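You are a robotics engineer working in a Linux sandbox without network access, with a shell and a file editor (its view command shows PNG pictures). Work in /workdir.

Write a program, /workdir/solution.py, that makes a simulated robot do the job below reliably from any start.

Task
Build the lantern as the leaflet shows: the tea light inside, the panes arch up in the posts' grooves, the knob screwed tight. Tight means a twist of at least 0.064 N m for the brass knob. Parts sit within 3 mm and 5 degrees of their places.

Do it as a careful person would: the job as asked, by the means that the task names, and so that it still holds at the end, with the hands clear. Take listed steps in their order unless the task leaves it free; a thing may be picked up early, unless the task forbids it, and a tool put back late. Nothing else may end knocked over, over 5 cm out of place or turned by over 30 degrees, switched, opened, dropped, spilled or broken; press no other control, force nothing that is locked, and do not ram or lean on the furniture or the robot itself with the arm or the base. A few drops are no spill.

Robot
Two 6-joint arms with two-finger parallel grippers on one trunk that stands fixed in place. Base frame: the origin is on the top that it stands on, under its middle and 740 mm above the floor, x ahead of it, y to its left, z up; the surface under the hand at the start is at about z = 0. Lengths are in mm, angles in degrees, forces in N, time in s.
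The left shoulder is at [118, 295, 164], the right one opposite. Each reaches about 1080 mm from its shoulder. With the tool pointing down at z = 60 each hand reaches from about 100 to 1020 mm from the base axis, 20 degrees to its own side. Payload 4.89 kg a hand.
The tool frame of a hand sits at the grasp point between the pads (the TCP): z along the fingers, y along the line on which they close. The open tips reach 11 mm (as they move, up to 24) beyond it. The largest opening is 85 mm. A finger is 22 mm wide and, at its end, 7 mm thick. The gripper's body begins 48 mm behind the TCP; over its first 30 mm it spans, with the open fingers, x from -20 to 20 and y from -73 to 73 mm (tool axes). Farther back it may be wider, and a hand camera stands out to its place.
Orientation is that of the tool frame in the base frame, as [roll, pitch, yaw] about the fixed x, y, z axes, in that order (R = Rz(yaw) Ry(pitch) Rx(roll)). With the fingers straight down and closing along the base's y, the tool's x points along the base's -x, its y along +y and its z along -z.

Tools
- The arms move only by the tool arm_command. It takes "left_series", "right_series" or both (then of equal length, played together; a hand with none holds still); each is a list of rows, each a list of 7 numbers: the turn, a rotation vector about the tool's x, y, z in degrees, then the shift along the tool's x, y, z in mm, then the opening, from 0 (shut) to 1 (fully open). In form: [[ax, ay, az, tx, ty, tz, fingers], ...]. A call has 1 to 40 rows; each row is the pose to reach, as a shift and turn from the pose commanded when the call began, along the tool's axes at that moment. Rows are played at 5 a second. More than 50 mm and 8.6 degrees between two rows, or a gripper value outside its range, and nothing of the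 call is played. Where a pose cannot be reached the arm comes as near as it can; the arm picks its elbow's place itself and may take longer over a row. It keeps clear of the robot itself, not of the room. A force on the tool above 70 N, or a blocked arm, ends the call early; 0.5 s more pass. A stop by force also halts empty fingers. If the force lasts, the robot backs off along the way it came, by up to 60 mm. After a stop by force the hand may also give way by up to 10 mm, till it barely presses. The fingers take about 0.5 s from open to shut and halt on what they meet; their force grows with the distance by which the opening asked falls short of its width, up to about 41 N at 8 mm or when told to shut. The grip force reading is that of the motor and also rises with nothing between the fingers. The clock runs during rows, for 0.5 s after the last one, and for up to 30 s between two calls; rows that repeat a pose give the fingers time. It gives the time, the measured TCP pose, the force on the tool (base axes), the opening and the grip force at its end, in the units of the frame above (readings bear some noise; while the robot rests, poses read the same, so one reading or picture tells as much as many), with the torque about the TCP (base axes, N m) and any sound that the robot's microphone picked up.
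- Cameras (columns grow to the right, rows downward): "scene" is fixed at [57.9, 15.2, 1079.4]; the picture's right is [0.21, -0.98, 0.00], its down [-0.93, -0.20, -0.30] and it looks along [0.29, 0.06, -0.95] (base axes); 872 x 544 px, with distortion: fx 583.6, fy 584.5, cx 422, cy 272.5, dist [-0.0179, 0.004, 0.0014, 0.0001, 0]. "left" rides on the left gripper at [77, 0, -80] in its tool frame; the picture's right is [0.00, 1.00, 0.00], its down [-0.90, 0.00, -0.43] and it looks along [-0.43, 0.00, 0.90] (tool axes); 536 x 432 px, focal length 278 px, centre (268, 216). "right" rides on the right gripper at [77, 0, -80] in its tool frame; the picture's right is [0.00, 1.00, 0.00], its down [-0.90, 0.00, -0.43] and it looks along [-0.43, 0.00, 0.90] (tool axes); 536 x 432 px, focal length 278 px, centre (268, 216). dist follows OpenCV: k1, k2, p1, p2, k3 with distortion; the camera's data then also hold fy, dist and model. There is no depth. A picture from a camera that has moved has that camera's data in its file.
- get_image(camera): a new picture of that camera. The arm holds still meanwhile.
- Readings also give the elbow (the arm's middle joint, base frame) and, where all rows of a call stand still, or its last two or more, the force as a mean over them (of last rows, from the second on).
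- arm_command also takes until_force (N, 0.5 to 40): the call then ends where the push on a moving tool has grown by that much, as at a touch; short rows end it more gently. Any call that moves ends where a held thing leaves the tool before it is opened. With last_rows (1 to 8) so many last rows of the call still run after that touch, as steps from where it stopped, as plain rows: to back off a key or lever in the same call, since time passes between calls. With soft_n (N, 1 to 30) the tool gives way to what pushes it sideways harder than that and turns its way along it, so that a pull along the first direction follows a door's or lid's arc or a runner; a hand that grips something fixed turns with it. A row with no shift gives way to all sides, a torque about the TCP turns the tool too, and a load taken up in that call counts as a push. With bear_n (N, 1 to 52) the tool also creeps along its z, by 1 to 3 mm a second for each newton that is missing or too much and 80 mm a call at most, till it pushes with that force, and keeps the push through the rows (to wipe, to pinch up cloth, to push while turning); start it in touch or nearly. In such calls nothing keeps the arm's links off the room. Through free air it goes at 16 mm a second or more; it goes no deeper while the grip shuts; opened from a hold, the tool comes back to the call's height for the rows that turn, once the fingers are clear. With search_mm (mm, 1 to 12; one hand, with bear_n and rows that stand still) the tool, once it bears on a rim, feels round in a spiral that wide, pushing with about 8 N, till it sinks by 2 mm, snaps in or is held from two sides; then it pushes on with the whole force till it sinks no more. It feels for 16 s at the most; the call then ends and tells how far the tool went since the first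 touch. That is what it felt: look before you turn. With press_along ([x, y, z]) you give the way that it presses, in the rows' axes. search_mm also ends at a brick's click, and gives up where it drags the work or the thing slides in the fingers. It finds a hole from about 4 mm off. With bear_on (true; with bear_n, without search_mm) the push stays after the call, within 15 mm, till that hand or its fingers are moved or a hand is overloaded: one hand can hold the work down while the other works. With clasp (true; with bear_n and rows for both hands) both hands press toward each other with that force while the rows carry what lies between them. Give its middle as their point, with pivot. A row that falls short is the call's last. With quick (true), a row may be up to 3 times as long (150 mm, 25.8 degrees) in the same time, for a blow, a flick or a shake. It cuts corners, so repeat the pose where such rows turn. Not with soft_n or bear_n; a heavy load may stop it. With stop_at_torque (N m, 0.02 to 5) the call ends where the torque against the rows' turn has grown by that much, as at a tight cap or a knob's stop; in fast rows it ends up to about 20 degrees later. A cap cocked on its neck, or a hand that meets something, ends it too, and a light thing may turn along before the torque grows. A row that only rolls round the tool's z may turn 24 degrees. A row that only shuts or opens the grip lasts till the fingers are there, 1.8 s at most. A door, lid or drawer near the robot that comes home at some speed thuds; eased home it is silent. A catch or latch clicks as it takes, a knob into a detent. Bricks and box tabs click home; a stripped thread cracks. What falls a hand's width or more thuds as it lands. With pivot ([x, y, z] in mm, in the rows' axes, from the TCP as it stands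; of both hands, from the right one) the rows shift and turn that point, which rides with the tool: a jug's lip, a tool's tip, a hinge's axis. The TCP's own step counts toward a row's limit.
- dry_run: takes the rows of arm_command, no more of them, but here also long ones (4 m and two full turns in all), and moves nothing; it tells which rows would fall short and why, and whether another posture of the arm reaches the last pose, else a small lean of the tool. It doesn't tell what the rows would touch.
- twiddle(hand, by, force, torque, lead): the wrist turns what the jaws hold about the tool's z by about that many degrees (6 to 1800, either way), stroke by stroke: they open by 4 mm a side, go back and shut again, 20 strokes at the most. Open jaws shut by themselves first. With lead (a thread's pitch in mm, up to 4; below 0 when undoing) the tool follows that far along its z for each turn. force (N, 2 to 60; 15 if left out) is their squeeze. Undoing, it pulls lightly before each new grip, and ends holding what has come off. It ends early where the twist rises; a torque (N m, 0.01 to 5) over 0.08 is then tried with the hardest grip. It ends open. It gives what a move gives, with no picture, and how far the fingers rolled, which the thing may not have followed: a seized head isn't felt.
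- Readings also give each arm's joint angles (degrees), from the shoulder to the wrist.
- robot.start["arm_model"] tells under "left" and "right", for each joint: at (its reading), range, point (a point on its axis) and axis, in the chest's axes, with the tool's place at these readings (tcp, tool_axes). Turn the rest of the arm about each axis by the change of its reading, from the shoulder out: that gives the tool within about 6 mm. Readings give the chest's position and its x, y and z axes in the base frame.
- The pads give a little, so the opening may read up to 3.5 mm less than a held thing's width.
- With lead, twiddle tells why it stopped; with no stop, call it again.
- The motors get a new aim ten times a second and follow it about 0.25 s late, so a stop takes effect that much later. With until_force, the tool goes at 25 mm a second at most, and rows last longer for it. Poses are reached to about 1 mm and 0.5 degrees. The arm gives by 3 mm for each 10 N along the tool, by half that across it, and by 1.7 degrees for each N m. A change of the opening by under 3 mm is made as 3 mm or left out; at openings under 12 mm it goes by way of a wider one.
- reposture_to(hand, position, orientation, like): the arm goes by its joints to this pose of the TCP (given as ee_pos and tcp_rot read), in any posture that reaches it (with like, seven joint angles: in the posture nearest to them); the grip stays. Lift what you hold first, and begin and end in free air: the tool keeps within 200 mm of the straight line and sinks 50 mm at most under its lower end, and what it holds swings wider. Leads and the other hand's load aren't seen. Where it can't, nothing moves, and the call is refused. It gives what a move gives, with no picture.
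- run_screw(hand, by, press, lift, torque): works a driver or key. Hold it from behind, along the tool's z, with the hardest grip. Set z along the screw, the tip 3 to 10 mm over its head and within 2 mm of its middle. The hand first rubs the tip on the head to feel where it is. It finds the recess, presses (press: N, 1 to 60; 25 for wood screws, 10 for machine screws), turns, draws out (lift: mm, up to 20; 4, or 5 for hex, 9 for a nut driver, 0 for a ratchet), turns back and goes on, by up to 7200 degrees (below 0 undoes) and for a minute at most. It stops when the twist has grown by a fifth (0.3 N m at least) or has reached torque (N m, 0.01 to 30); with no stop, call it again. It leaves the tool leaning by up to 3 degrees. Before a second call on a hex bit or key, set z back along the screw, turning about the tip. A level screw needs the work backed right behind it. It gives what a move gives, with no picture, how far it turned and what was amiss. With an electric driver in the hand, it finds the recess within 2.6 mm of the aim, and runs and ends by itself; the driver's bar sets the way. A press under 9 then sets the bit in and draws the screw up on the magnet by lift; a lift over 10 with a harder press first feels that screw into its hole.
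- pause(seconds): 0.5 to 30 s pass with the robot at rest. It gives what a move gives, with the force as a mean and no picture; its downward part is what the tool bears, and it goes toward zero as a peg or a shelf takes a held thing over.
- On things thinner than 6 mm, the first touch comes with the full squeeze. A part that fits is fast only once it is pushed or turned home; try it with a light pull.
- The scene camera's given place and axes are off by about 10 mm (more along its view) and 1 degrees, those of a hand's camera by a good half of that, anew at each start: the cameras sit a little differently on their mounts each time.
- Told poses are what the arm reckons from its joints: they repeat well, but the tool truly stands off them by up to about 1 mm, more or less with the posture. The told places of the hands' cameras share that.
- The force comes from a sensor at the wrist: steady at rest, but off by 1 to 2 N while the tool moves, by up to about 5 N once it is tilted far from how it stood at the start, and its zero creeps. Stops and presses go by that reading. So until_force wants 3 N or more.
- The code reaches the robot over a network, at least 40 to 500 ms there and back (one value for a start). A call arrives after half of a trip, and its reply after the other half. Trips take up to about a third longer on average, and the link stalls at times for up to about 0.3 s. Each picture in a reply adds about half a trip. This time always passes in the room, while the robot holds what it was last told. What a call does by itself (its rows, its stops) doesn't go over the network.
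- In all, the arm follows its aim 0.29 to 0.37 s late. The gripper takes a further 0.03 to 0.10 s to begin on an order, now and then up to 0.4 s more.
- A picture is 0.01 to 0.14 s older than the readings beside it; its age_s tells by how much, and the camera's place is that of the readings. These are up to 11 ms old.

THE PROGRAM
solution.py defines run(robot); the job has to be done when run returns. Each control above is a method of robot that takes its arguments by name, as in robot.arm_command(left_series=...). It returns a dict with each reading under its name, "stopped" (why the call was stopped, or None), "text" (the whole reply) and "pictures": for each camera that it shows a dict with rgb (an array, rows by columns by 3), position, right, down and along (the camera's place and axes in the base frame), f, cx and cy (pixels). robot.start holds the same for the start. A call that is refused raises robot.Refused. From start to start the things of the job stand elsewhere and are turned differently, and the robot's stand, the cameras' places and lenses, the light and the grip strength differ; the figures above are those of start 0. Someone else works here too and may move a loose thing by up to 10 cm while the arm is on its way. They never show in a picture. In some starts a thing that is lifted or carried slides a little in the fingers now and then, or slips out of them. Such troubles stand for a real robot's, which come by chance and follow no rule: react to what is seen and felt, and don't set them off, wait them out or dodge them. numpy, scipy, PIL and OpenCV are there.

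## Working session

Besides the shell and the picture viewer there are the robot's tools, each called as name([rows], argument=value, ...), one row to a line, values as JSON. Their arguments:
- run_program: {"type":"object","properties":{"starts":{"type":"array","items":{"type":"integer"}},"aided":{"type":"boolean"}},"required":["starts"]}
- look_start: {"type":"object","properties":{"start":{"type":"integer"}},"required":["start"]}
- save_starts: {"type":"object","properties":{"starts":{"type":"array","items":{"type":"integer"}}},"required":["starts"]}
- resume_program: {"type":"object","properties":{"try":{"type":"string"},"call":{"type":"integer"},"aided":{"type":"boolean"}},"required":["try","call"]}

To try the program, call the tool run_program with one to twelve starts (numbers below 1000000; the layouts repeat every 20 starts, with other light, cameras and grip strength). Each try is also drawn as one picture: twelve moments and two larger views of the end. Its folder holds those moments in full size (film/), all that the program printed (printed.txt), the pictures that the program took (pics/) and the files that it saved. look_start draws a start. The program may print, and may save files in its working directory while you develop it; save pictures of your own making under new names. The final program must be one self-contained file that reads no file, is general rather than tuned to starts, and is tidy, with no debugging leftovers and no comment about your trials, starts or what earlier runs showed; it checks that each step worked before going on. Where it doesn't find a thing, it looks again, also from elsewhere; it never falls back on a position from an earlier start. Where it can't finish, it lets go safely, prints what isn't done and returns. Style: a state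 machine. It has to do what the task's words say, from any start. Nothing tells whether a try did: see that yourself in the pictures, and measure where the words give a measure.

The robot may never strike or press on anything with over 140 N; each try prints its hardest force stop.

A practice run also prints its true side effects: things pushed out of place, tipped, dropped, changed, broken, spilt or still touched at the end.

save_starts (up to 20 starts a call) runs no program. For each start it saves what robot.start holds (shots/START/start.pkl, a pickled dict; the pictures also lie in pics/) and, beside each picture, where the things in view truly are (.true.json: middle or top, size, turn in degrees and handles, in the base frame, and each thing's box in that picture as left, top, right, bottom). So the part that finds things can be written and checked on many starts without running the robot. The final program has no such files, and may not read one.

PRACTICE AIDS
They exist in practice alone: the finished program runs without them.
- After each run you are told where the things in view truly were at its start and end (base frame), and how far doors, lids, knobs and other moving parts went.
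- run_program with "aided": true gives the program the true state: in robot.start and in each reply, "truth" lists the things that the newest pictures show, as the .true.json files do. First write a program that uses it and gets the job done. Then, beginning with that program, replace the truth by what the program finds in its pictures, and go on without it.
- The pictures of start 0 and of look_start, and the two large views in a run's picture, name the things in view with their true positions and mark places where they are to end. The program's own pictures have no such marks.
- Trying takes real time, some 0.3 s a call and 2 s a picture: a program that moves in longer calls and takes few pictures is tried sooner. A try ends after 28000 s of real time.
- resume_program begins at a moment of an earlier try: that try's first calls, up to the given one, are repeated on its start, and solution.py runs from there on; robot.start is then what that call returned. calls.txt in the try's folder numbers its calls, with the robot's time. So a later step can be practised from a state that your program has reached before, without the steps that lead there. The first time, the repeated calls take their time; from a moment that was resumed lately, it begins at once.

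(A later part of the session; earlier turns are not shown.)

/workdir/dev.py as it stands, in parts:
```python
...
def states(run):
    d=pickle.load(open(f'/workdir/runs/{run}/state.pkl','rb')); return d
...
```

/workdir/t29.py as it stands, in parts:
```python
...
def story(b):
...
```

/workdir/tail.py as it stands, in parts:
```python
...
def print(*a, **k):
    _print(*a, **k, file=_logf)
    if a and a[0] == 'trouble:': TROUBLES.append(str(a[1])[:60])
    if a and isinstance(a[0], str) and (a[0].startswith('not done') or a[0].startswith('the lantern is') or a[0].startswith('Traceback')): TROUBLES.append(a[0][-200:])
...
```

run_program(starts=[0,1,3,4,5,6,16,18], aided=true)

```text
start 0: the program ran to its end; ended at 1174 s after 620 calls; force stops 0; side effects: none; picture: runs/023_start0/film.png
truly, at the start (base frame, mm): brass candle holder middle [219.0, 208.0, 15.0], turned 39.0 degrees; battery tea light middle [300.0, 185.0, 36.0], turned -15.0 degrees; grooved post middle [375.0, 305.0, 69.0], turned -90.0 degrees; grooved post middle [445.0, 305.0, 69.0], turned 0.0 degrees; grooved post middle [375.0, 235.0, 69.0], turned 0.0 degrees; grooved post middle [445.0, 235.0, 69.0], turned 180.0 degrees; stamped acetate pane middle [448.0, -110.0, 61.0], turned -90.0 degrees; stamped acetate pane middle [378.0, -110.0, 61.0], turned -90.0 degrees; stamped acetate pane middle [448.0, -220.0, 61.0], turned -90.0 degrees; stamped acetate pane middle [378.0, -220.0, 61.0], turned -90.0 degrees; square lantern frame middle [295.0, -90.0, 16.0], turned -90.0 degrees; lantern roof middle [239.0, 48.0, 38.0], turned -22.0 degrees; brass knob middle [217.0, 331.0, 13.0], turned 105.0 degrees; lantern leaflet middle [637.0, -14.0, 133.0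], turned -92.0 degrees; lantern foot middle [385.0, 55.0, 19.0], turned -90.0 degrees; lantern board middle [375.0, 55.0, 14.0], turned -90.0 degrees
truly, at the end (base frame, mm): brass candle holder middle [384.0, 55.0, 32.0], turned -173.0 degrees; battery tea light middle [385.0, 55.0, 52.0], turned -135.0 degrees; grooved post middle [424.0, 15.0, 74.0], turned -91.0 degrees; grooved post middle [345.0, 95.0, 74.0], turned 89.0 degrees; grooved post middle [345.0, 15.0, 74.0], turned 179.0 degrees; stamped acetate pane middle [345.0, 56.0, 81.0], turned -91.0 degrees; stamped acetate pane middle [384.0, 15.0, 81.0], turned 179.0 degrees; square lantern frame middle [385.0, 55.0, 132.0], turned 178.0 degrees; lantern roof middle [385.0, 55.0, 161.0], turned -93.0 degrees; brass knob middle [385.0, 55.0, 193.0], turned 132.0 degrees; lantern foot middle [385.0, 55.0, 19.0], turned -90.0 degrees; lantern board middle [375.0, 55.0, 14.0], turned -90.0 degrees; lantern leaflet middle [637.0, -14.0, 133.0], turned -92.0 degrees
5 troubles; ['the lantern is cut short']

start 1: the program ran to its end; ended at 1306 s after 660 calls; force stops 0; side effects: none; picture: runs/023_start1/film.png
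truly, at the start (base frame, mm): brass candle holder middle [289.0, 258.0, 19.0], turned 63.0 degrees; battery tea light middle [286.0, 22.0, 36.0], turned 119.0 degrees; grooved post middle [375.0, 305.0, 69.0], turned -90.0 degrees; grooved post middle [445.0, 305.0, 69.0], turned 0.0 degrees; grooved post middle [375.0, 235.0, 69.0], turned 0.0 degrees; grooved post middle [445.0, 235.0, 69.0], turned 180.0 degrees; stamped acetate pane middle [448.0, -110.0, 61.0], turned -90.0 degrees; stamped acetate pane middle [378.0, -110.0, 61.0], turned -90.0 degrees; stamped acetate pane middle [448.0, -220.0, 61.0], turned -90.0 degrees; stamped acetate pane middle [378.0, -220.0, 61.0], turned -90.0 degrees; square lantern frame middle [295.0, -90.0, 16.0], turned -90.0 degrees; lantern roof middle [291.0, -231.0, 38.0], turned 14.0 degrees; brass knob middle [220.0, 289.0, 13.0], turned 1.0 degrees; lantern leaflet middle [635.0, 59.0, 133.0], turned -91.0 degrees; lantern foot middle [385.0, 55.0, 19.0], turned -90.0 degrees; lantern board middle [375.0, 55.0, 14.0], turned -90.0 degrees
truly, at the end (base frame, mm): brass candle holder middle [385.0, 55.0, 32.0], turned 61.0 degrees; battery tea light middle [385.0, 55.0, 52.0], turned -126.0 degrees; grooved post middle [425.0, 15.0, 74.0], turned -90.0 degrees; grooved post middle [345.0, 95.0, 74.0], turned 89.0 degrees; grooved post middle [345.0, 15.0, 74.0], turned 179.0 degrees; stamped acetate pane middle [345.0, 56.0, 81.0], turned 89.0 degrees; stamped acetate pane middle [385.0, 15.0, 81.0], turned 179.0 degrees; square lantern frame middle [385.0, 55.0, 132.0], turned -91.0 degrees; lantern roof middle [385.0, 55.0, 161.0], turned 88.0 degrees; brass knob middle [385.0, 55.0, 193.0], turned 80.0 degrees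; lantern foot middle [385.0, 55.0, 19.0], turned -90.0 degrees; lantern board middle [375.0, 55.0, 14.0], turned -90.0 degrees; lantern leaflet middle [635.0, 59.0, 133.0], turned -91.0 degrees
5 troubles; ['the lantern is cut short']

start 3: the program ran to its end; ended at 1363 s after 990 calls; force stops 0; side effects: none; picture: runs/023_start3/film.png
truly, at the start (base frame, mm): brass candle holder middle [274.0, -49.0, 19.0], turned -144.0 degrees; battery tea light middle [207.0, 153.0, 27.0], turned -142.0 degrees; grooved post middle [375.0, 155.0, 69.0], turned -90.0 degrees; grooved post middle [445.0, 155.0, 69.0], turned 0.0 degrees; grooved post middle [375.0, 85.0, 69.0], turned 0.0 degrees; grooved post middle [445.0, 85.0, 69.0], turned -180.0 degrees; stamped acetate pane middle [448.0, -260.0, 61.0], turned -90.0 degrees; stamped acetate pane middle [378.0, -260.0, 61.0], turned -90.0 degrees; stamped acetate pane middle [448.0, -370.0, 61.0], turned -90.0 degrees; stamped acetate pane middle [378.0, -370.0, 61.0], turned -90.0 degrees; square lantern frame middle [281.0, -244.0, 16.0], turned -174.0 degrees; lantern roof middle [292.0, -372.0, 38.0], turned -90.0 degrees; brass knob middle [264.0, 46.0, 22.0], turned -77.0 degrees; lantern leaflet middle [644.0, -96.0, 133.0], turned -91.0 degrees; lantern foot middle [385.0, -95.0, 19.0], turned -90.0 degrees; lantern board middle [375.0, -95.0, 14.0], turned -90.0 degrees
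truly, at the end (base frame, mm): brass candle holder middle [386.0, -95.0, 32.0], turned -144.0 degrees; battery tea light middle [386.0, -95.0, 52.0], turned -143.0 degrees; grooved post middle [425.0, -135.0, 74.0], turned -89.0 degrees; grooved post middle [345.0, -55.0, 74.0], turned 91.0 degrees; grooved post middle [346.0, -135.0, 74.0], turned 180.0 degrees; grooved post middle [425.0, -55.0, 74.0], turned 0.0 degrees; stamped acetate pane middle [346.0, -95.0, 81.0], turned 90.0 degrees; stamped acetate pane middle [386.0, -55.0, 81.0], turned 0.0 degrees; stamped acetate pane middle [425.0, -95.0, 81.0], turned -90.0 degrees; stamped acetate pane middle [386.0, -135.0, 81.0], turned 180.0 degrees; square lantern frame middle [387.0, -86.0, 136.0], turned -88.0 degrees; lantern roof middle [176.0, -195.0, 29.0], turned 0.0 degrees; brass knob middle [264.0, 46.0, 22.0], turned -77.0 degrees
9 troubles; ['not done: roof, knob']

start 4: the program ran to its end; ended at 1107 s after 586 calls; force stops 0; side effects: none; picture: runs/023_start4/film.png
truly, at the start (base frame, mm): brass candle holder middle [205.0, 3.0, 10.0], turned 115.0 degrees; battery tea light middle [242.0, -88.0, 36.0], turned -134.0 degrees; grooved post middle [375.0, 105.0, 69.0], turned -90.0 degrees; grooved post middle [445.0, 105.0, 69.0], turned 0.0 degrees; grooved post middle [375.0, 35.0, 69.0], turned 0.0 degrees; grooved post middle [445.0, 35.0, 69.0], turned 180.0 degrees; stamped acetate pane middle [448.0, -310.0, 61.0], turned -90.0 degrees; stamped acetate pane middle [378.0, -310.0, 61.0], turned -90.0 degrees; stamped acetate pane middle [448.0, -420.0, 61.0], turned -90.0 degrees; stamped acetate pane middle [378.0, -420.0, 61.0], turned -90.0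 degrees; square lantern frame middle [243.0, -208.0, 16.0], turned -165.0 degrees; lantern roof middle [305.0, -372.0, 38.0], turned -23.0 degrees; brass knob middle [271.0, 141.0, 22.0], turned -15.0 degrees; lantern leaflet middle [644.0, -248.0, 133.0], turned -90.0 degrees; lantern foot middle [385.0, -145.0, 19.0], turned -90.0 degrees; lantern board middle [375.0, -145.0, 14.0], turned -90.0 degrees
truly, at the end (base frame, mm): brass candle holder middle [385.0, -145.0, 32.0], turned 86.0 degrees; grooved post middle [425.0, -185.0, 74.0], turned -91.0 degrees; grooved post middle [345.0, -105.0, 74.0], turned 89.0 degrees; grooved post middle [345.0, -185.0, 74.0], turned -180.0 degrees; grooved post middle [425.0, -105.0, 74.0], turned 0.0 degrees; stamped acetate pane middle [345.0, -145.0, 81.0], turned -91.0 degrees; stamped acetate pane middle [385.0, -105.0, 81.0], turned 179.0 degrees; stamped acetate pane middle [425.0, -146.0, 81.0], turned -91.0 degrees; square lantern frame middle [385.0, -145.0, 132.0], turned 179.0 degrees; lantern roof middle [385.0, -145.0, 161.0], turned 88.0 degrees; brass knob middle [385.0, -145.0, 193.0], turned 178.0 degrees; lantern foot middle [385.0, -145.0, 19.0], turned -90.0 degrees; lantern board middle [375.0, -145.0, 14.0], turned -90.0 degrees; lantern leaflet middle [644.0, -248.0, 133.0], turned -90.0 degrees
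4 troubles; ['the lantern is cut short']

start 5: the program ran to its end; ended at 1130 s after 673 calls; force stops 0; side effects: none; picture: runs/023_start5/film.png
truly, at the start (base frame, mm): brass candle holder middle [501.0, 272.0, 19.0], turned 145.0 degrees; battery tea light middle [194.0, 297.0, 19.0], turned 84.0 degrees; grooved post middle [375.0, 255.0, 69.0], turned -90.0 degrees; grooved post middle [445.0, 255.0, 69.0], turned 0.0 degrees; grooved post middle [375.0, 185.0, 69.0], turned 0.0 degrees; grooved post middle [445.0, 185.0, 69.0], turned 180.0 degrees; stamped acetate pane middle [448.0, -160.0, 61.0], turned -90.0 degrees; stamped acetate pane middle [378.0, -160.0, 61.0], turned -90.0 degrees; stamped acetate pane middle [448.0, -270.0, 61.0], turned -90.0 degrees; stamped acetate pane middle [378.0, -270.0, 61.0], turned -90.0 degrees; square lantern frame middle [214.0, 68.0, 14.0], turned 7.0 degrees; lantern roof middle [273.0, -181.0, 38.0], turned -101.0 degrees; brass knob middle [210.0, -70.0, 13.0], turned -115.0 degrees; lantern leaflet middle [637.0, -2.0, 133.0], turned -91.0 degrees; lantern foot middle [385.0, 5.0, 19.0], turned -90.0 degrees; lantern board middle [375.0, 5.0, 14.0], turned -90.0 degrees
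truly, at the end (base frame, mm): brass candle holder middle [385.0, 5.0, 32.0], turned 115.0 degrees; battery tea light middle [385.0, 6.0, 52.0], turned -151.0 degrees; grooved post middle [425.0, -35.0, 74.0], turned -91.0 degrees; grooved post middle [345.0, 45.0, 74.0], turned 90.0 degrees; grooved post middle [345.0, -35.0, 74.0], turned -180.0 degrees; grooved post middle [425.0, 45.0, 74.0], turned 0.0 degrees; stamped acetate pane middle [345.0, 6.0, 81.0], turned -90.0 degrees; stamped acetate pane middle [426.0, 6.0, 81.0], turned -90.0 degrees; stamped acetate pane middle [385.0, -35.0, 81.0], turned 180.0 degrees; square lantern frame middle [385.0, 4.0, 132.0], turned -180.0 degrees; lantern roof middle [366.0, -26.0, 168.0], turned -92.0 degrees; brass knob middle [210.0, -70.0, 13.0], turned -115.0 degrees
5 troubles; ['not done: roof, knob']

start 6: the program ran to its end; ended at 1461 s after 727 calls; force stops 0; side effects: none; picture: runs/023_start6/film.png
truly, at the start (base frame, mm): brass candle holder middle [151.0, 187.0, 19.0], turned -69.0 degrees; battery tea light middle [185.0, -4.0, 36.0], turned -66.0 degrees; grooved post middle [275.0, 155.0, 69.0], turned -90.0 degrees; grooved post middle [345.0, 155.0, 69.0], turned 0.0 degrees; grooved post middle [275.0, 85.0, 69.0], turned 0.0 degrees; grooved post middle [345.0, 85.0, 69.0], turned -180.0 degrees; stamped acetate pane middle [349.0, -260.0, 61.0], turned -90.0 degrees; stamped acetate pane middle [279.0, -260.0, 61.0], turned -90.0 degrees; stamped acetate pane middle [351.0, -370.0, 61.0], turned -90.0 degrees; stamped acetate pane middle [281.0, -370.0, 61.0], turned -90.0 degrees; square lantern frame middle [196.0, -240.0, 16.0], turned -90.0 degrees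; lantern roof middle [193.0, -372.0, 38.0], turned -90.0 degrees; brass knob middle [165.0, -151.0, 22.0], turned -45.0 degrees; lantern leaflet middle [532.0, -82.0, 133.0], turned -90.0 degrees; lantern foot middle [286.0, -95.0, 19.0], turned -90.0 degrees; lantern board middle [276.0, -95.0, 14.0], turned -90.0 degrees
truly, at the end (base frame, mm): brass candle holder middle [286.0, -94.0, 32.0], turned -39.0 degrees; battery tea light middle [286.0, -94.0, 52.0], turned 115.0 degrees; grooved post middle [326.0, -135.0, 74.0], turned -91.0 degrees; grooved post middle [246.0, -54.0, 74.0], turned 89.0 degrees; grooved post middle [246.0, -134.0, 74.0], turned 179.0 degrees; grooved post middle [326.0, -55.0, 74.0], turned 0.0 degrees; stamped acetate pane middle [246.0, -94.0, 81.0], turned 90.0 degrees; stamped acetate pane middle [286.0, -55.0, 81.0], turned -1.0 degrees; stamped acetate pane middle [326.0, -95.0, 81.0], turned 89.0 degrees; square lantern frame middle [286.0, -95.0, 132.0], turned 89.0 degrees; lantern roof middle [286.0, -95.0, 161.0], turned -92.0 degrees; brass knob middle [286.0, -95.0, 193.0], turned -16.0 degrees; lantern foot middle [286.0, -95.0, 19.0], turned -90.0 degrees; lantern board middle [276.0, -95.0, 14.0], turned -90.0 degrees; lantern leaflet middle [532.0, -82.0, 133.0], turned -90.0 degrees
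5 troubles; ['the lantern is cut short']

start 16: the program ran to its end; ended at 1418 s after 697 calls; force stops 0; side effects: none; picture: runs/023_start16/film.png
truly, at the start (base frame, mm): brass candle holder middle [264.0, 197.0, 19.0], turned 158.0 degrees; battery tea light middle [194.0, -36.0, 19.0], turned -85.0 degrees; grooved post middle [375.0, 205.0, 69.0], turned -90.0 degrees; grooved post middle [445.0, 205.0, 69.0], turned 0.0 degrees; grooved post middle [375.0, 135.0, 69.0], turned 0.0 degrees; grooved post middle [445.0, 135.0, 69.0], turned 180.0 degrees; stamped acetate pane middle [448.0, -210.0, 61.0], turned -90.0 degrees; stamped acetate pane middle [378.0, -210.0, 61.0], turned -90.0 degrees; stamped acetate pane middle [448.0, -320.0, 61.0], turned -90.0 degrees; stamped acetate pane middle [378.0, -320.0, 61.0], turned -90.0 degrees; square lantern frame middle [295.0, -190.0, 16.0], turned -90.0 degrees; lantern roof middle [292.0, -322.0, 38.0], turned -90.0 degrees; brass knob middle [453.0, 245.0, 22.0], turned 65.0 degrees; lantern leaflet middle [638.0, -60.0, 133.0], turned -90.0 degrees; lantern foot middle [385.0, -45.0, 19.0], turned -90.0 degrees; lantern board middle [375.0, -45.0, 14.0], turned -90.0 degrees
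truly, at the end (base frame, mm): brass candle holder middle [386.0, -45.0, 32.0], turned -142.0 degrees; battery tea light middle [386.0, -45.0, 52.0], turned -35.0 degrees; grooved post middle [425.0, -85.0, 74.0], turned -91.0 degrees; grooved post middle [345.0, -5.0, 74.0], turned 90.0 degrees; grooved post middle [345.0, -85.0, 74.0], turned 179.0 degrees; grooved post middle [425.0, -5.0, 74.0], turned 0.0 degrees; stamped acetate pane middle [345.0, -45.0, 81.0], turned -91.0 degrees; stamped acetate pane middle [385.0, -85.0, 81.0], turned 179.0 degrees; square lantern frame middle [385.0, -45.0, 132.0], turned 179.0 degrees; lantern roof middle [385.0, -45.0, 161.0], turned -92.0 degrees; brass knob middle [385.0, -45.0, 193.0], turned 52.0 degrees; lantern foot middle [385.0, -45.0, 19.0], turned -90.0 degrees; lantern board middle [375.0, -45.0, 14.0], turned -90.0 degrees; lantern leaflet middle [638.0, -60.0, 133.0], turned -90.0 degrees
5 troubles; ['the lantern is cut short']

start 18: the program ran to its end; ended at 1621 s after 718 calls; force stops 0; side effects: lantern post3 is still touched; picture: runs/023_start18/film.png
truly, at the start (base frame, mm): brass candle holder middle [279.0, 178.0, 19.0], turned 157.0 degrees; battery tea light middle [211.0, 204.0, 27.0], turned -91.0 degrees; grooved post middle [375.0, 205.0, 69.0], turned -90.0 degrees; grooved post middle [445.0, 205.0, 69.0], turned 0.0 degrees; grooved post middle [375.0, 135.0, 69.0], turned 0.0 degrees; grooved post middle [445.0, 135.0, 69.0], turned -180.0 degrees; stamped acetate pane middle [448.0, -210.0, 61.0], turned -90.0 degrees; stamped acetate pane middle [378.0, -210.0, 61.0], turned -90.0 degrees; stamped acetate pane middle [448.0, -320.0, 61.0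], turned -90.0 degrees; stamped acetate pane middle [378.0, -320.0, 61.0], turned -90.0 degrees; square lantern frame middle [218.0, -8.0, 14.0], turned 83.0 degrees; lantern roof middle [305.0, -296.0, 38.0], turned -175.0 degrees; brass knob middle [221.0, -176.0, 17.0], turned -72.0 degrees; lantern leaflet middle [647.0, -182.0, 133.0], turned -90.0 degrees; lantern foot middle [385.0, -45.0, 19.0], turned -90.0 degrees; lantern board middle [375.0, -45.0, 14.0], turned -90.0 degrees
truly, at the end (base frame, mm): brass candle holder middle [388.0, -41.0, 32.0], turned 158.0 degrees; battery tea light middle [388.0, -41.0, 52.0], turned 3.0 degrees; grooved post middle [427.0, -82.0, 74.0], turned -90.0 degrees; grooved post middle [347.0, -1.0, 74.0], turned 90.0 degrees; grooved post middle [347.0, -81.0, 74.0], turned 180.0 degrees; grooved post middle [427.0, -3.0, 96.0], turned -1.0 degrees; stamped acetate pane middle [347.0, -41.0, 81.0], turned 90.0 degrees; stamped acetate pane middle [488.0, -47.0, 18.0], turned -82.0 degrees; stamped acetate pane middle [497.0, -442.0, 1.0], turned 180.0 degrees; stamped acetate pane middle [387.0, -82.0, 81.0], turned 179.0 degrees; square lantern frame middle [217.0, -8.0, 14.0], turned 84.0 degrees; lantern roof middle [305.0, -296.0, 38.0], turned -175.0 degrees; brass knob middle [220.0, -176.0, 17.0], turned -73.0 degrees; lantern foot middle [387.0, -42.0, 19.0], turned -90.0 degrees; lantern board middle [375.0, -45.0, 14.0], turned -90.0 degrees; lantern leaflet middle [647.0, -182.0, 133.0], turned -90.0 degrees
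8 troubles; ["raise RuntimeError('dev limit')\n                                                                                                                ^^^^^^^^^^^^^^^^^^^^^^^^^^^^^^^\nRuntimeError: dev limit\n"]
```

```bash
cd /workdir; cat > story.sh <<'EOF'
#!/bin/bash
# story.sh run from-call : terse log
grep -vE "fit |true-held|dry:|twiddle|torque|cpu|locate" runs/$1/log.txt | awk -v c=$2 '/^\[/{if($3>=c)p=1} p' | sed -E 's/call ([0-9]+) t=[0-9]+ [a-z ]* (left|right)/\1 \2/; s/ +/ /g' | cut -c1-170 | awk '/^\[/{printf "%s ",$0; next}{print}' | head -${3:-60}
EOF
chmod +x story.sh; for s in 3 5 18; do echo == $s; grep -nE "^DROP|^trouble" runs/023_start$s/log.txt | cut -c1-150;  grep -B1 -E "^DROP " runs/023_start$s/log.txt | grep carry; done
```

```text
== 3
23:DROPS {8, 10, 11, 12}
245:DROP pane 5 of 19 at [ 378.83 -369.12  213.47]
246:trouble: forced drop
345:DROP frame 5 of 12 at [ 280.22 -243.62  168.57]
346:trouble: forced drop
394:DROP roof 19 of 30 at [ 343.44 -211.32  220.63]
395:trouble: forced drop
443:trouble: the roof does not go in
483:trouble: the roof does not go in
523:trouble: the roof does not go in
572:trouble: the roof does not go in
611:trouble: the roof does not go in
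651:trouble: the roof does not go in
[carry] call 322 t=486 pane right
[carry] call 447 t=729 frame right
[carry] call 501 t=829 roof right
== 5
23:DROPS {10, 11, 12, 6}
194:DROP pane 7 of 19 at [ 379.44 -143.2   245.83]
195:trouble: forced drop
341:DROP frame 9 of 29 at [254.19  54.27 200.83]
342:trouble: forced drop
390:DROP roof 10 of 12 at [365.97 -26.32 186.07]
391:trouble: forced drop
407:trouble: no way to take hold of the roof or to move it
428:trouble: the roof is not in sight
[carry] call 296 t=460 pane right
[carry] call 447 t=752 frame left
[carry] call 500 t=851 roof right
== 18
23:DROPS {9, 10, 11, 12}
278:DROP pane 25 of 30 at [428.86 -92.31 245.66]
279:trouble: forced drop
339:trouble: the pane does not go in
386:trouble: the pane does not go in
394:trouble: a post has left its place
451:trouble: the post does not go in
459:trouble: the right arm fell short
461:trouble: the right arm fell short
480:trouble: the post is not seen in its place
[carry] call 358 t=677 pane right
```

```bash
cd /workdir && ./story.sh 023_start3 447 30; echo; ./story.sh 023_start5 500 30; echo; ./story.sh 023_start18 358 90 | grep -v "^insert"; grep -h "^calls" runs/023_*/log.txt
```

```text
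[carry] 447 right DROP frame 5 of 12 at [ 280.22 -243.62 168.57]
trouble: forced drop
[recover] 450 right [find] 452 right  at [ 280.42 -243.52 16. ] lean 0.0 yaw 0.0 [([280.0, -239.0, 16.0], 0, -174.0)]
[search] 452 right  at [ 278.05 -238.46 14.83] lean 0.0 yaw 0.0 [([280.0, -239.0, 16.0], 0, -174.0)]
[examine] 455 right  at [ 279.86 -238.76 15.74] lean 0.2 yaw 5.7 [([280.0, -239.0, 16.0], 0, -174.0)]
[approach] 465 right [grasp] 467 right [carry] 471 right [insert] 473 right insert frame [0 0] above 0.48 [-0.4 0.2 0.1]
[release] 482 right  at [385.65 -94.3 132.07] lean 0.3 yaw -0.5 [([386.0, -95.0, 132.0], 0, -90.0)]
[verify] 484 right seated frame [ 0.8 -0.87 -0.04 0.16 -0.14 0.59] 0.96 667 1.2 0.6
[choose] 486 right [find] 486 right  at [ 291.45 -371.18 37.5 ] lean 0.1 yaw -0.0 [([292.0, -372.0, 38.0], 0, -90.0)]
[approach] 495 right [grasp] 497 right [carry] 501 right DROP roof 19 of 30 at [ 343.44 -211.32 220.63]
trouble: forced drop
[recover] 504 right [find] 506 right  at [ 343.43 -211.35 38. ] lean 0.0 yaw 0.0 [([325.0, -194.0, 46.0], 14, 4.0)]
[search] 506 right  at [ 323.08 -193.8 37.26] lean 0.0 yaw 0.0 [([325.0, -194.0, 46.0], 14, 4.0)]
[examine] 509 right  at [ 325.25 -193.44 45.95] lean 13.7 yaw 4.3 [([325.0, -194.0, 46.0], 14, 4.0)]
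[approach] 519 right [grasp] 521 right [carry] 525 right [insert] 527 right insert roof [0 0] above 12.74 [0.4 0.2 0.8]
insert roof [0.6 0. ] above 12.94 [0.1 0.4 0.6]
insert roof [0. 0.6] above 12.64 [0.2 0.2 0.6]
insert roof [-0.6 0. ] above 12.84 [ 0. -0.3 0.3]
insert roof [-0. -0.6] above 12.44 [0.3 0. 0.6]
insert roof [0 0] above 12.52 [-0.6 0.1 0.2]
insert roof [0.57 0.57] above 12.42 [ 0. -0.3 0.8]
insert roof [-0.57 0.57] above 12.42 [ 0.1 -0.3 0.4]
insert roof [-0.57 -0.57] above 12.52 [ 0. -0.1 -0.4]
insert roof [ 0.57 -0.57] above 12.71 [ 0.4 -0.2 0.2]
insert roof [0 0] above 13.07 [ 0.2 0. -0.8]
insert roof [1.3 0. ] above 12.68 [ 0.5 -0.2 0.2]
insert roof [0.92 0.92] above 12.68 [-0.4 0.1 0. ]
insert roof [0. 1.3] above 11.97 [ 0.1 -0.3 0.5]
insert roof [-0.92 0.92] above 11.97 [-0.3 -0.1 0. ]
insert roof [-1.3 0. ] above 12.17 [ 0.4 -0.2 0.4]

[carry] 500 right DROP roof 10 of 12 at [365.97 -26.32 186.07]
trouble: forced drop
[recover] 503 right [find] 505 right  at [365.77 -26.66 38. ] lean 0.0 yaw 0.0 [([366.0, -26.0, 168.0], 0, -92.0)]
[search] 505 right  at [345.63 -26.58 167.45] lean 0.0 yaw 0.0 [([366.0, -26.0, 168.0], 0, -92.0)]
[examine] 508 right  at [367.08 -26.44 154.9 ] lean 26.3 yaw 91.1 [([366.0, -26.0, 168.0], 0, -92.0)]
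[search] 521 right  at [381.27 29.04 78.26] lean 0.0 yaw 0.0 [([366.0, -26.0, 168.0], 0, -92.0)]
[examine] 534 right  at [388. -10.72 123.94] lean 82.2 yaw -92.5 [([366.0, -26.0, 168.0], 0, -92.0)]
[approach] 547 right [drag] 547 right trouble: no way to take hold of the roof or to move it
[recover] 547 right [find] 549 right  at [388. -10.72 123.94] lean 82.2 yaw -92.5 [([366.0, -26.0, 168.0], 0, -92.0)]
[search] 549 right  at [362.33 -17.87 167.06] lean 0.0 yaw 0.0 [([366.0, -26.0, 168.0], 0, -92.0)]
[examine] 552 right  at [385.83 2.49 167.09] lean 1.9 yaw -0.4 [([366.0, -26.0, 168.0], 0, -92.0)]
[search] 564 left  at [381.16 29.29 78.25] lean 0.0 yaw 0.0 [([366.0, -26.0, 168.0], 0, -92.0)]
[examine] 575 right  at [388.01 4.61 164. ] lean 1.2 yaw -1.2 [([366.0, -26.0, 168.0], 0, -92.0)]
[search] 586 left  at [391.7 -44.61 105.72] lean 0.0 yaw 0.0 [([366.0, -26.0, 168.0], 0, -92.0)]
[examine] 611 left  at [368.47 -21.59 129.01] lean 68.0 yaw 19.8 [([366.0, -26.0, 168.0], 0, -92.0)]
[search] 626 right  at [368.47 -21.59 129.01] lean 68.0 yaw 19.8 [([366.0, -26.0, 168.0], 0, -92.0)]
trouble: the roof is not in sight
[give_up] 671 right [finish] 671 right not done: roof, knob

[carry] 358 right DROP pane 25 of 30 at [428.86 -92.31 245.66]
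trouble: forced drop
[recover] 361 right [find] 363 right  at [429.12 -92.58 61. ] lean 0.0 yaw 0.0 [([385.0, -85.0, 81.0], 0, 180.0)]
[find_in_rack] 363 right  at [429.12 -92.58 61. ] lean 0.0 yaw 0.0 [([385.0, -85.0, 81.0], 0, 180.0)]
[search] 366 right  at [ 443.43 -155.86 43.55] lean 0.0 yaw 0.0 [([453.0, -157.0, 25.0], 74, -7.0)]
[examine] 369 right  at [ 453.26 -156.78 25.37] lean 74.1 yaw -5.5 [([453.0, -157.0, 25.0], 74, -7.0)]
[approach] 378 right [grasp] 381 right [carry] 385 right [insert] 388 right insert pane [0 0] above 33.36 [ 0.6 -0.4 1.5]
trouble: the pane does not go in
[recover] 449 right [carry] 452 right [insert] 454 right insert pane [0 0] above 48.46 [ 1.2 -0.3 1.2]
trouble: the pane does not go in
[recover] 512 right [carry] 515 right [insert] 517 right trouble: a post has left its place
[recover] 521 right [put_down] 524 right  at [ 497.6 -444.22 13.66] lean 75.2 yaw 179.6 [([497.0, -442.0, 1.0], 90, 180.0)]
[find] 531 right  at [ 497.6 -444.22 13.66] lean 75.2 yaw 179.6 [([497.0, -442.0, 1.0], 90, 180.0)]
[choose] 531 right [find] 531 right  at [424.86 -4.88 74. ] lean 0.0 yaw -179.9 [([434.0, 0.0, 83.0], 10, 0.0)]
[search] 531 right  at [439.8 42.33 19.21] lean 0.0 yaw 0.0 [([434.0, 0.0, 83.0], 10, 0.0)]
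[examine] 534 right  at [433.74 -0.8 83.34] lean 10.3 yaw 179.9 [([434.0, 0.0, 83.0], 10, 0.0)]
[approach] 547 right [grasp] 549 right [carry] 553 right [insert] 555 right insert post [0 0] above 10.62 [1.5 0.6 0.4]
trouble: the post does not go in
[recover] 623 right [carry] 626 right [insert] 628 right trouble: the right arm fell short
[recover] 633 right trouble: the right arm fell short
[recover] 634 right [carry] 639 right [insert] 641 right insert post [0 0] above -6.61 [-0.2 0.5 0.6]
[release] 650 right  at [427.31 -1.83 67.22] lean 0.1 yaw 179.9 [([449.0, 9.0, 36.0], 71, 180.0)]
[verify] 652 right seated post [ 1.13 1.27 0.47 0.82 -0.31 1.43] 0.35 486 1.0 1.4
trouble: the post is not seen in its place
[recover] 654 right [find] 656 right  at [425.86 -4.25 73.97] lean 0.9 yaw -88.7 [([449.0, 9.0, 36.0], 71, 180.0)]
[search] 656 right  at [450.18 7.18 19.2 ] lean 0.0 yaw 0.0 [([449.0, 9.0, 36.0], 71, 180.0)]
[examine] 661 right  at [449.13 8.5 36.15] lean 71.2 yaw 7.2 [([449.0, 9.0, 36.0], 71, 180.0)]
[approach] 674 left [grasp] 676 left [carry] 680 left [hand_over] 680 left [carry] 692 right [insert] 694 right insert post [0 0] above 14.09 [-0.2 0.7 0.2]
Traceback (most recent call last):
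 File "solution.py", line 2309, in run
 b.run()
 ~~~~~^^
 File "solution.py", line 1462, in run
 state = state()
 File "solution.py", line 2228, in state
 return inner(self)
 File "solution.py", line 2019, in insert
 hand.move(raised(way[0], 2) @ inv(self.hold), step=4)
 ~~~~~~~~~^^^^^^^^^^^^^^^^^^^^^^^^^^^^^^^^^^^^^^^^^^^^
 File "solution.py", line 824, in move
 return self.play(poses, **options)
 ~~~~~~~~~^^^^^^^^^^^^^^^^^^
 File "solution.py", line 788, in play
 stopped = self.rig.call("arm_command", **self.rows(poses[:n]), **options)["stopped"]
 ~~~~~~~~~~~~~^^^^^^^^^^^^^^^^^^^^^^^^^^^^^^^^^^^^^^^^^^^^^^^^^^
 File "solution.py", line 2161, in call
calls 620 pictures 160 cpu 199 real 2854
calls 660 pictures 172 cpu 248 real 3126
calls 697 pictures 179 cpu 285 real 3163
calls 719 pictures 167 cpu 164 real 3603
calls 990 pictures 199 cpu 197 real 3216
calls 586 pictures 157 cpu 170 real 2650
calls 673 pictures 177 cpu 275 real 2512
calls 727 pictures 167 cpu 213 real 3315
```

View /workdir/runs/023_start3/film.png

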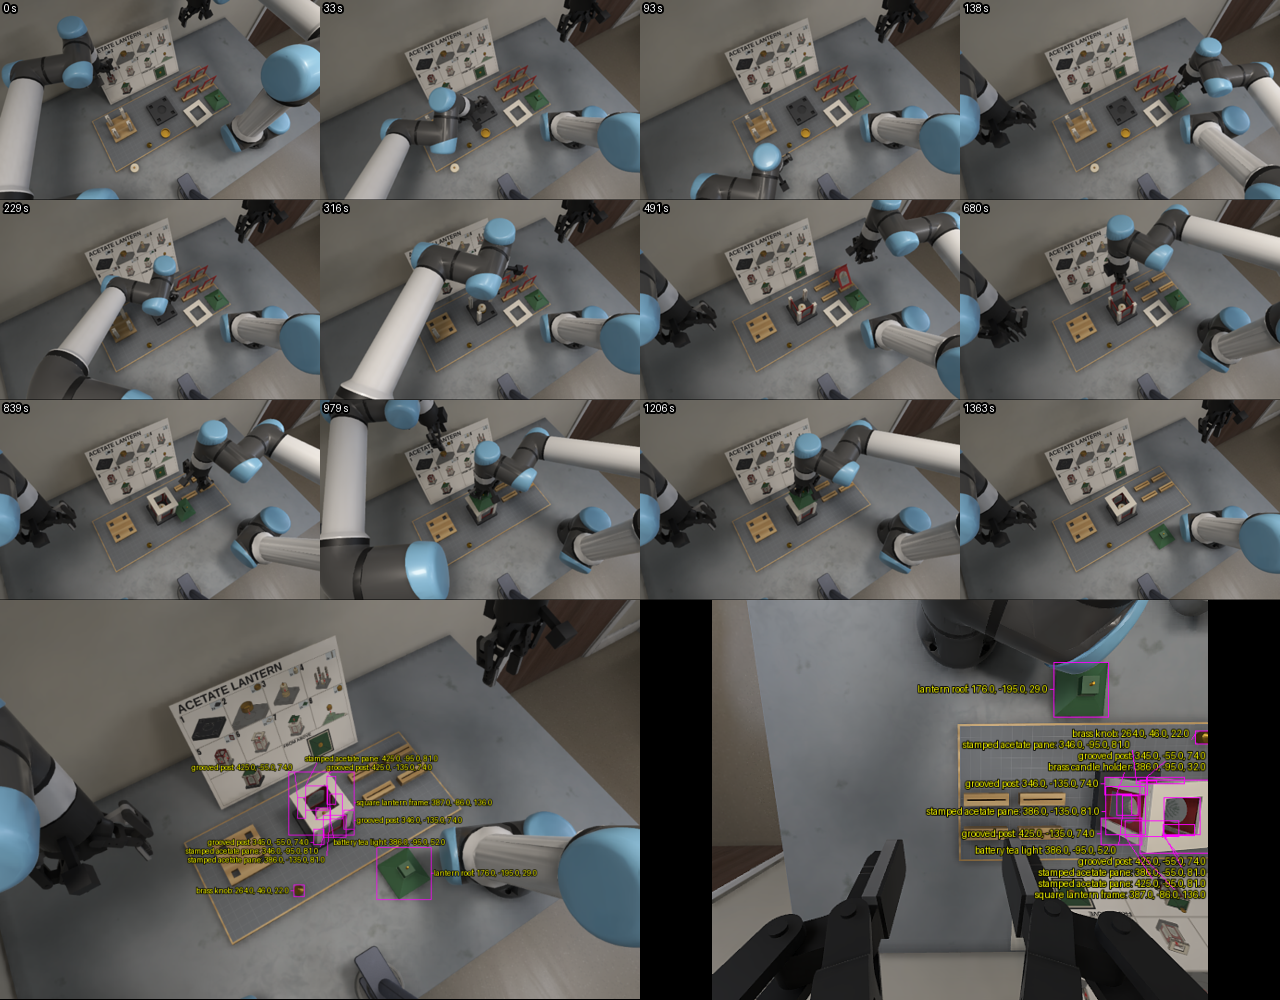

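```bash
cd /workdir && cat > t38.py <<'EOF'
from dev import *
run,c0,c1=sys.argv[1],int(sys.argv[2]),int(sys.argv[3]); names=sys.argv[4:]
d=states(run); cs=sorted(d['saved'])
n0=[d['saved'][c][2] for c in cs if c>=c0][0]; n1=[d['saved'][c][2] for c in cs if c>=c1][0]
last=None
for k in range(n0,n1):
    s=d['shots'][k]; cur=[(t['name'][-5:],t['centre'],t['tilt'],t['yaw']) for t in s['truth'] if any(n in t['name'] for n in names)]
    print(k,s['side'],s['tool'][:3,3].round(),cur if cur!=last else ''); last=cur
EOF
python3 t38.py 023_start3 497 540 frame roof | head -14; grep -A45 "^\[grasp\] call 381" runs/023_start18/log.txt | cut -c1-170
```

```text
140 right [ 299. -371.  105.] [('frame', [386.0, -95.0, 132.0], 0, -90.0), (' roof', [292.0, -372.0, 38.0], 0, -90.0)]
141 right [ 341. -168.  225.] [('frame', [386.0, -95.0, 132.0], 0, -90.0), (' roof', [325.0, -194.0, 46.0], 14, 4.0)]
142 right [ 360. -250.  170.] 
143 right [ 296. -215.  131.] 
144 right [ 277. -103.  147.] 
145 right [ 312. -202.  113.] 
146 right [385. -95. 225.] [('frame', [386.0, -86.0, 136.0], 6, -89.0), (' roof', [385.0, -95.0, 195.0], 0, 90.0)]
147 left [582. -31. 387.] 
148 right [384. -94. 208.] [('frame', [386.0, -86.0, 136.0], 6, -89.0), (' roof', [385.0, -95.0, 178.0], 2, 89.0)]
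149 left [582. -31. 386.] 
150 right [384. -95. 208.] [('frame', [386.0, -87.0, 136.0], 6, -89.0), (' roof', [384.0, -96.0, 178.0], 1, 89.0)]
151 left [582. -31. 386.] 
152 right [383. -95. 207.] [('frame', [386.0, -86.0, 136.0], 6, -89.0), (' roof', [383.0, -96.0, 177.0], 1, 89.0)]
153 left [582. -31. 386.] 
[grasp] call 381 t=748 pane right
[carry] call 385 t=756 pane right
[insert] call 388 t=767 pane right
     true-held [ 1.11 -0.4   0.18] tilt 1 vs 0.2 w 71.5
     fit seat_in pic 111 [-0.54  0.12 -0.09 -0.01  0.    0.13] sup 0.96/277 sd [0.14 0.1  0.38 0.09 0.09 0.07]
     fit seat_in pic 111 [ 0.03  0.64 -0.05  0.33  0.03  0.11] sup 0.84/398 sd [0.13 0.36 0.18 0.19 0.08 0.26]
     fit seat_in pic 111 [ 0.19 -0.23 -0.42 -0.07 -0.17 -0.49] sup 0.91/430 sd [0.26 0.15 0.16 0.08 0.14 0.23]
     fit check_hold pic 111 [-0.45  0.02  0.31 -0.02  1.64 -0.09] sup 0.83/374 sd [0.08 0.05 0.07 0.07 0.09 0.08]
     fit check_hold pic 111 [-0.49  0.02  0.34 -0.02  1.71 -0.09] sup 0.82/374 sd [0.08 0.05 0.07 0.07 0.09 0.08]
     true-held [ 0.91 -0.42  0.79] tilt 1 vs 0.3 w 71.5
     fit seat_in pic 113 [-0.06  0.26 -0.11 -0.02  0.01  0.03] sup 0.97/280 sd [0.13 0.09 0.32 0.09 0.09 0.07]
     fit seat_in pic 113 [-0.04  0.54 -0.2   0.12  0.    0.53] sup 0.82/375 sd [0.14 0.35 0.21 0.2  0.09 0.28]
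     fit seat_in pic 113 [ 0.43 -0.33 -0.5  -0.17 -0.06 -0.51] sup 0.90/420 sd [0.25 0.14 0.16 0.08 0.14 0.22]
     fit check_hold pic 113 [ 0.3   0.11  1.03  0.17  0.87 -0.23] sup 0.82/375 sd [0.07 0.05 0.06 0.07 0.09 0.08]
     fit check_hold pic 113 [ 0.29  0.11  1.04  0.17  0.91 -0.23] sup 0.82/375 sd [0.07 0.05 0.06 0.07 0.09 0.08]
insert pane [0 0] above 33.36 [ 0.6 -0.4  1.5]
insert pane [0.  0.5] above 33.46 [ 0.5 -0.2  1.8]
insert pane [ 0.  -0.5] above 33.46 [ 0.6 -0.2  1.4]
     true-held [-0.12 -0.67 -0.24] tilt 0 vs 0.2 w 71.5
     fit seat_in pic 115 [-0.01  0.4  -0.39 -0.   -0.01  0.11] sup 0.97/280 sd [0.13 0.09 0.33 0.09 0.09 0.07]
     fit seat_in pic 115 [ 0.14 -0.08 -0.41  0.05 -0.09 -0.01] sup 0.84/367 sd [0.13 0.31 0.2  0.18 0.08 0.3 ]
     fit seat_in pic 115 [ 0.37 -0.41 -0.34  0.06 -0.15 -0.47] sup 0.88/419 sd [0.25 0.14 0.15 0.08 0.14 0.22]
     fit check_hold pic 115 [-0.28  0.09  0.31  0.06  1.4  -0.16] sup 0.86/373 sd [0.07 0.05 0.06 0.07 0.08 0.08]
     fit check_hold pic 115 [ 0.43  0.12  0.93  0.16  0.7  -0.17] sup 0.77/375 sd [0.07 0.05 0.06 0.07 0.08 0.08]
insert pane [0 0] above 34.68 [ 0.8 -0.1  1.7]
insert pane [0.  0.9] above 34.59 [ 0.3 -0.5  1.1]
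insert pane [ 0.  -0.9] above 34.49 [ 0.1 -0.3  1.4]
     true-held [ 0.51 -0.02  0.31] tilt 1 vs 0.1 w 71.5
     fit seat_in pic 117 [-0.18  0.41 -0.01 -0.01 -0.03  0.02] sup 0.97/291 sd [0.13 0.09 0.32 0.09 0.09 0.07]
     fit seat_in pic 117 [-0.03  0.31 -0.31  0.18 -0.01 -0.2 ] sup 0.81/372 sd [0.15 0.37 0.21 0.21 0.09 0.27]
     fit seat_in pic 117 [ 0.38 -0.21 -0.5  -0.1  -0.01 -0.74] sup 0.91/418 sd [0.25 0.14 0.15 0.08 0.14 0.23]
     fit check_hold pic 117 [ 0.44  0.14  0.92  0.17  0.73 -0.16] sup 0.75/375 sd [0.08 0.05 0.07 0.07 0.09 0.08]
     fit check_hold pic 117 [ 0.43  0.14  0.93  0.17  0.76 -0.16] sup 0.74/375 sd [0.08 0.05 0.07 0.07 0.09 0.08]
insert pane [0 0] above 33.36 [ 0.6 -0.3  1.5]
insert pane [0.  0.5] above 33.66 [ 0.4 -0.4  0.9]
insert pane [ 0.  -0.5] above 33.66 [ 0.6 -0.5  1.1]
     true-held [ 0.01 -0.16 -0.26] tilt 0 vs 0.1 w 71.5
     fit seat_in pic 119 [-0.22  0.23 -0.07 -0.01 -0.01  0.16] sup 0.97/283 sd [0.13 0.09 0.33 0.09 0.09 0.07]
     fit seat_in pic 119 [ 0.02  0.32 -0.42  0.15 -0.02  0.09] sup 0.86/370 sd [0.13 0.3  0.2  0.17 0.08 0.26]
     fit seat_in pic 119 [ 0.43 -0.29 -0.33 -0.14  0.16 -1.59] sup 0.91/424 sd [0.24 0.13 0.14 0.08 0.13 0.22]
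     fit check_hold pic 119 [-0.49  0.06  0.25 -0.01  1.52 -0.11] sup 0.83/373 sd [0.08 0.05 0.06 0.07 0.09 0.08]
     fit check_hold pic 119 [ 0.35  0.13  0.97  0.12  0.73 -0.16] sup 0.79/375 sd [0.07 0.05 0.06 0.07 0.08 0.08]
insert pane [0 0] above 35.01 [ 1.4 -2.7  1.3]
insert pane [0.  1.3] above 35.34 [ 1.1 -0.7  1.3]
insert pane [ 0.  -1.3] above 34.5 [ 1.2 -0.1  0.8]
   cpu 3.8
```

```bash
cd /workdir && grep -A22 "^\[insert\] call 527" runs/023_start3/log.txt | grep -E "seat_in|\[" | cut -c1-170 | head; python3 - <<'EOF'
import glob,re,numpy as np
rows={}
for f in glob.glob('/workdir/runs/0[12][0-9]_*/log.txt'):
    if '023_start3' in f: continue
    part=None
    for l in open(f):
        m=re.match(r'\[(\w+)\] call \d+ t=\d+ (.*) (left|right)',l)
        if m: part=(m.group(1),m.group(2))
        m=re.match(r'\s+fit seat_in pic \d+ \[(.*?)\] sup ([\d.]+)/(\d+)',l)
        if m and part[1] in('roof','knob'): rows.setdefault(part,[]).append([*map(float,m.group(1).split()),float(m.group(2)),int(m.group(3))])
np.set_printoptions(precision=2,suppress=True,linewidth=170)
for k,v in rows.items():
    v=np.array(v); print(k,len(v),'absmax',abs(v[:,:6]).max(0),'sup min',np.sort(v[:,6])[:4],'seen min',v[:,7].min())
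EOF
```

```text
[insert] call 527 t=886 roof right
     true-held [ 0.05 -0.53 -0.73] tilt 0 vs 0.3 w 30.0
     fit seat_in pic 147 [ 0.2   0.29  0.29 -0.19 -0.13 -1.3 ] sup 0.41/334 sd [0.14 0.57 0.63 0.19 0.17 0.18]
     fit check_hold pic 147 [-0.22  0.09  0.98 -0.03  1.46 -0.1 ] sup 0.69/374 sd [0.07 0.08 0.1  0.08 0.14 0.06]
     fit check_hold pic 147 [-0.29  0.13  1.13 -0.03  1.57 -0.08] sup 0.68/375 sd [0.07 0.07 0.11 0.08 0.15 0.06]
     true-held [-0.28 -1.1  -1.49] tilt 2 vs 0.3 w 30.0
     fit seat_in pic 149 [-0.23 -0.35  0.14 -0.12 -0.04 -0.8 ] sup 0.42/296 sd [0.13 0.39 0.57 0.19 0.18 0.15]
     fit check_hold pic 149 [-0.12  0.14  1.   -0.02  1.19 -0.07] sup 0.77/375 sd [0.07 0.07 0.1  0.08 0.14 0.05]
     fit check_hold pic 149 [-0.21  0.18  1.15 -0.    1.33 -0.07] sup 0.76/375 sd [0.07 0.08 0.1  0.08 0.15 0.05]
insert roof [0 0] above 12.74 [0.4 0.2 0.8]
('insert', 'knob') 52 absmax [1.26 1.35 1.   0.27 0.18 0.74] sup min [0.14 0.21 0.79 0.8 ] seen min 446.0
('verify', 'knob') 21 absmax [1.14 0.74 1.26 0.19 0.15 3.13] sup min [0.19 0.79 0.81 0.82] seen min 292.0
('insert', 'roof') 50 absmax [1.47 0.88 0.58 0.12 0.34 0.74] sup min [0.7  0.76 0.77 0.77] seen min 208.0
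('verify', 'roof') 25 absmax [1.29 0.83 0.71 0.28 0.24 0.61] sup min [0.58 0.58 0.6  0.6 ] seen min 337.0
```

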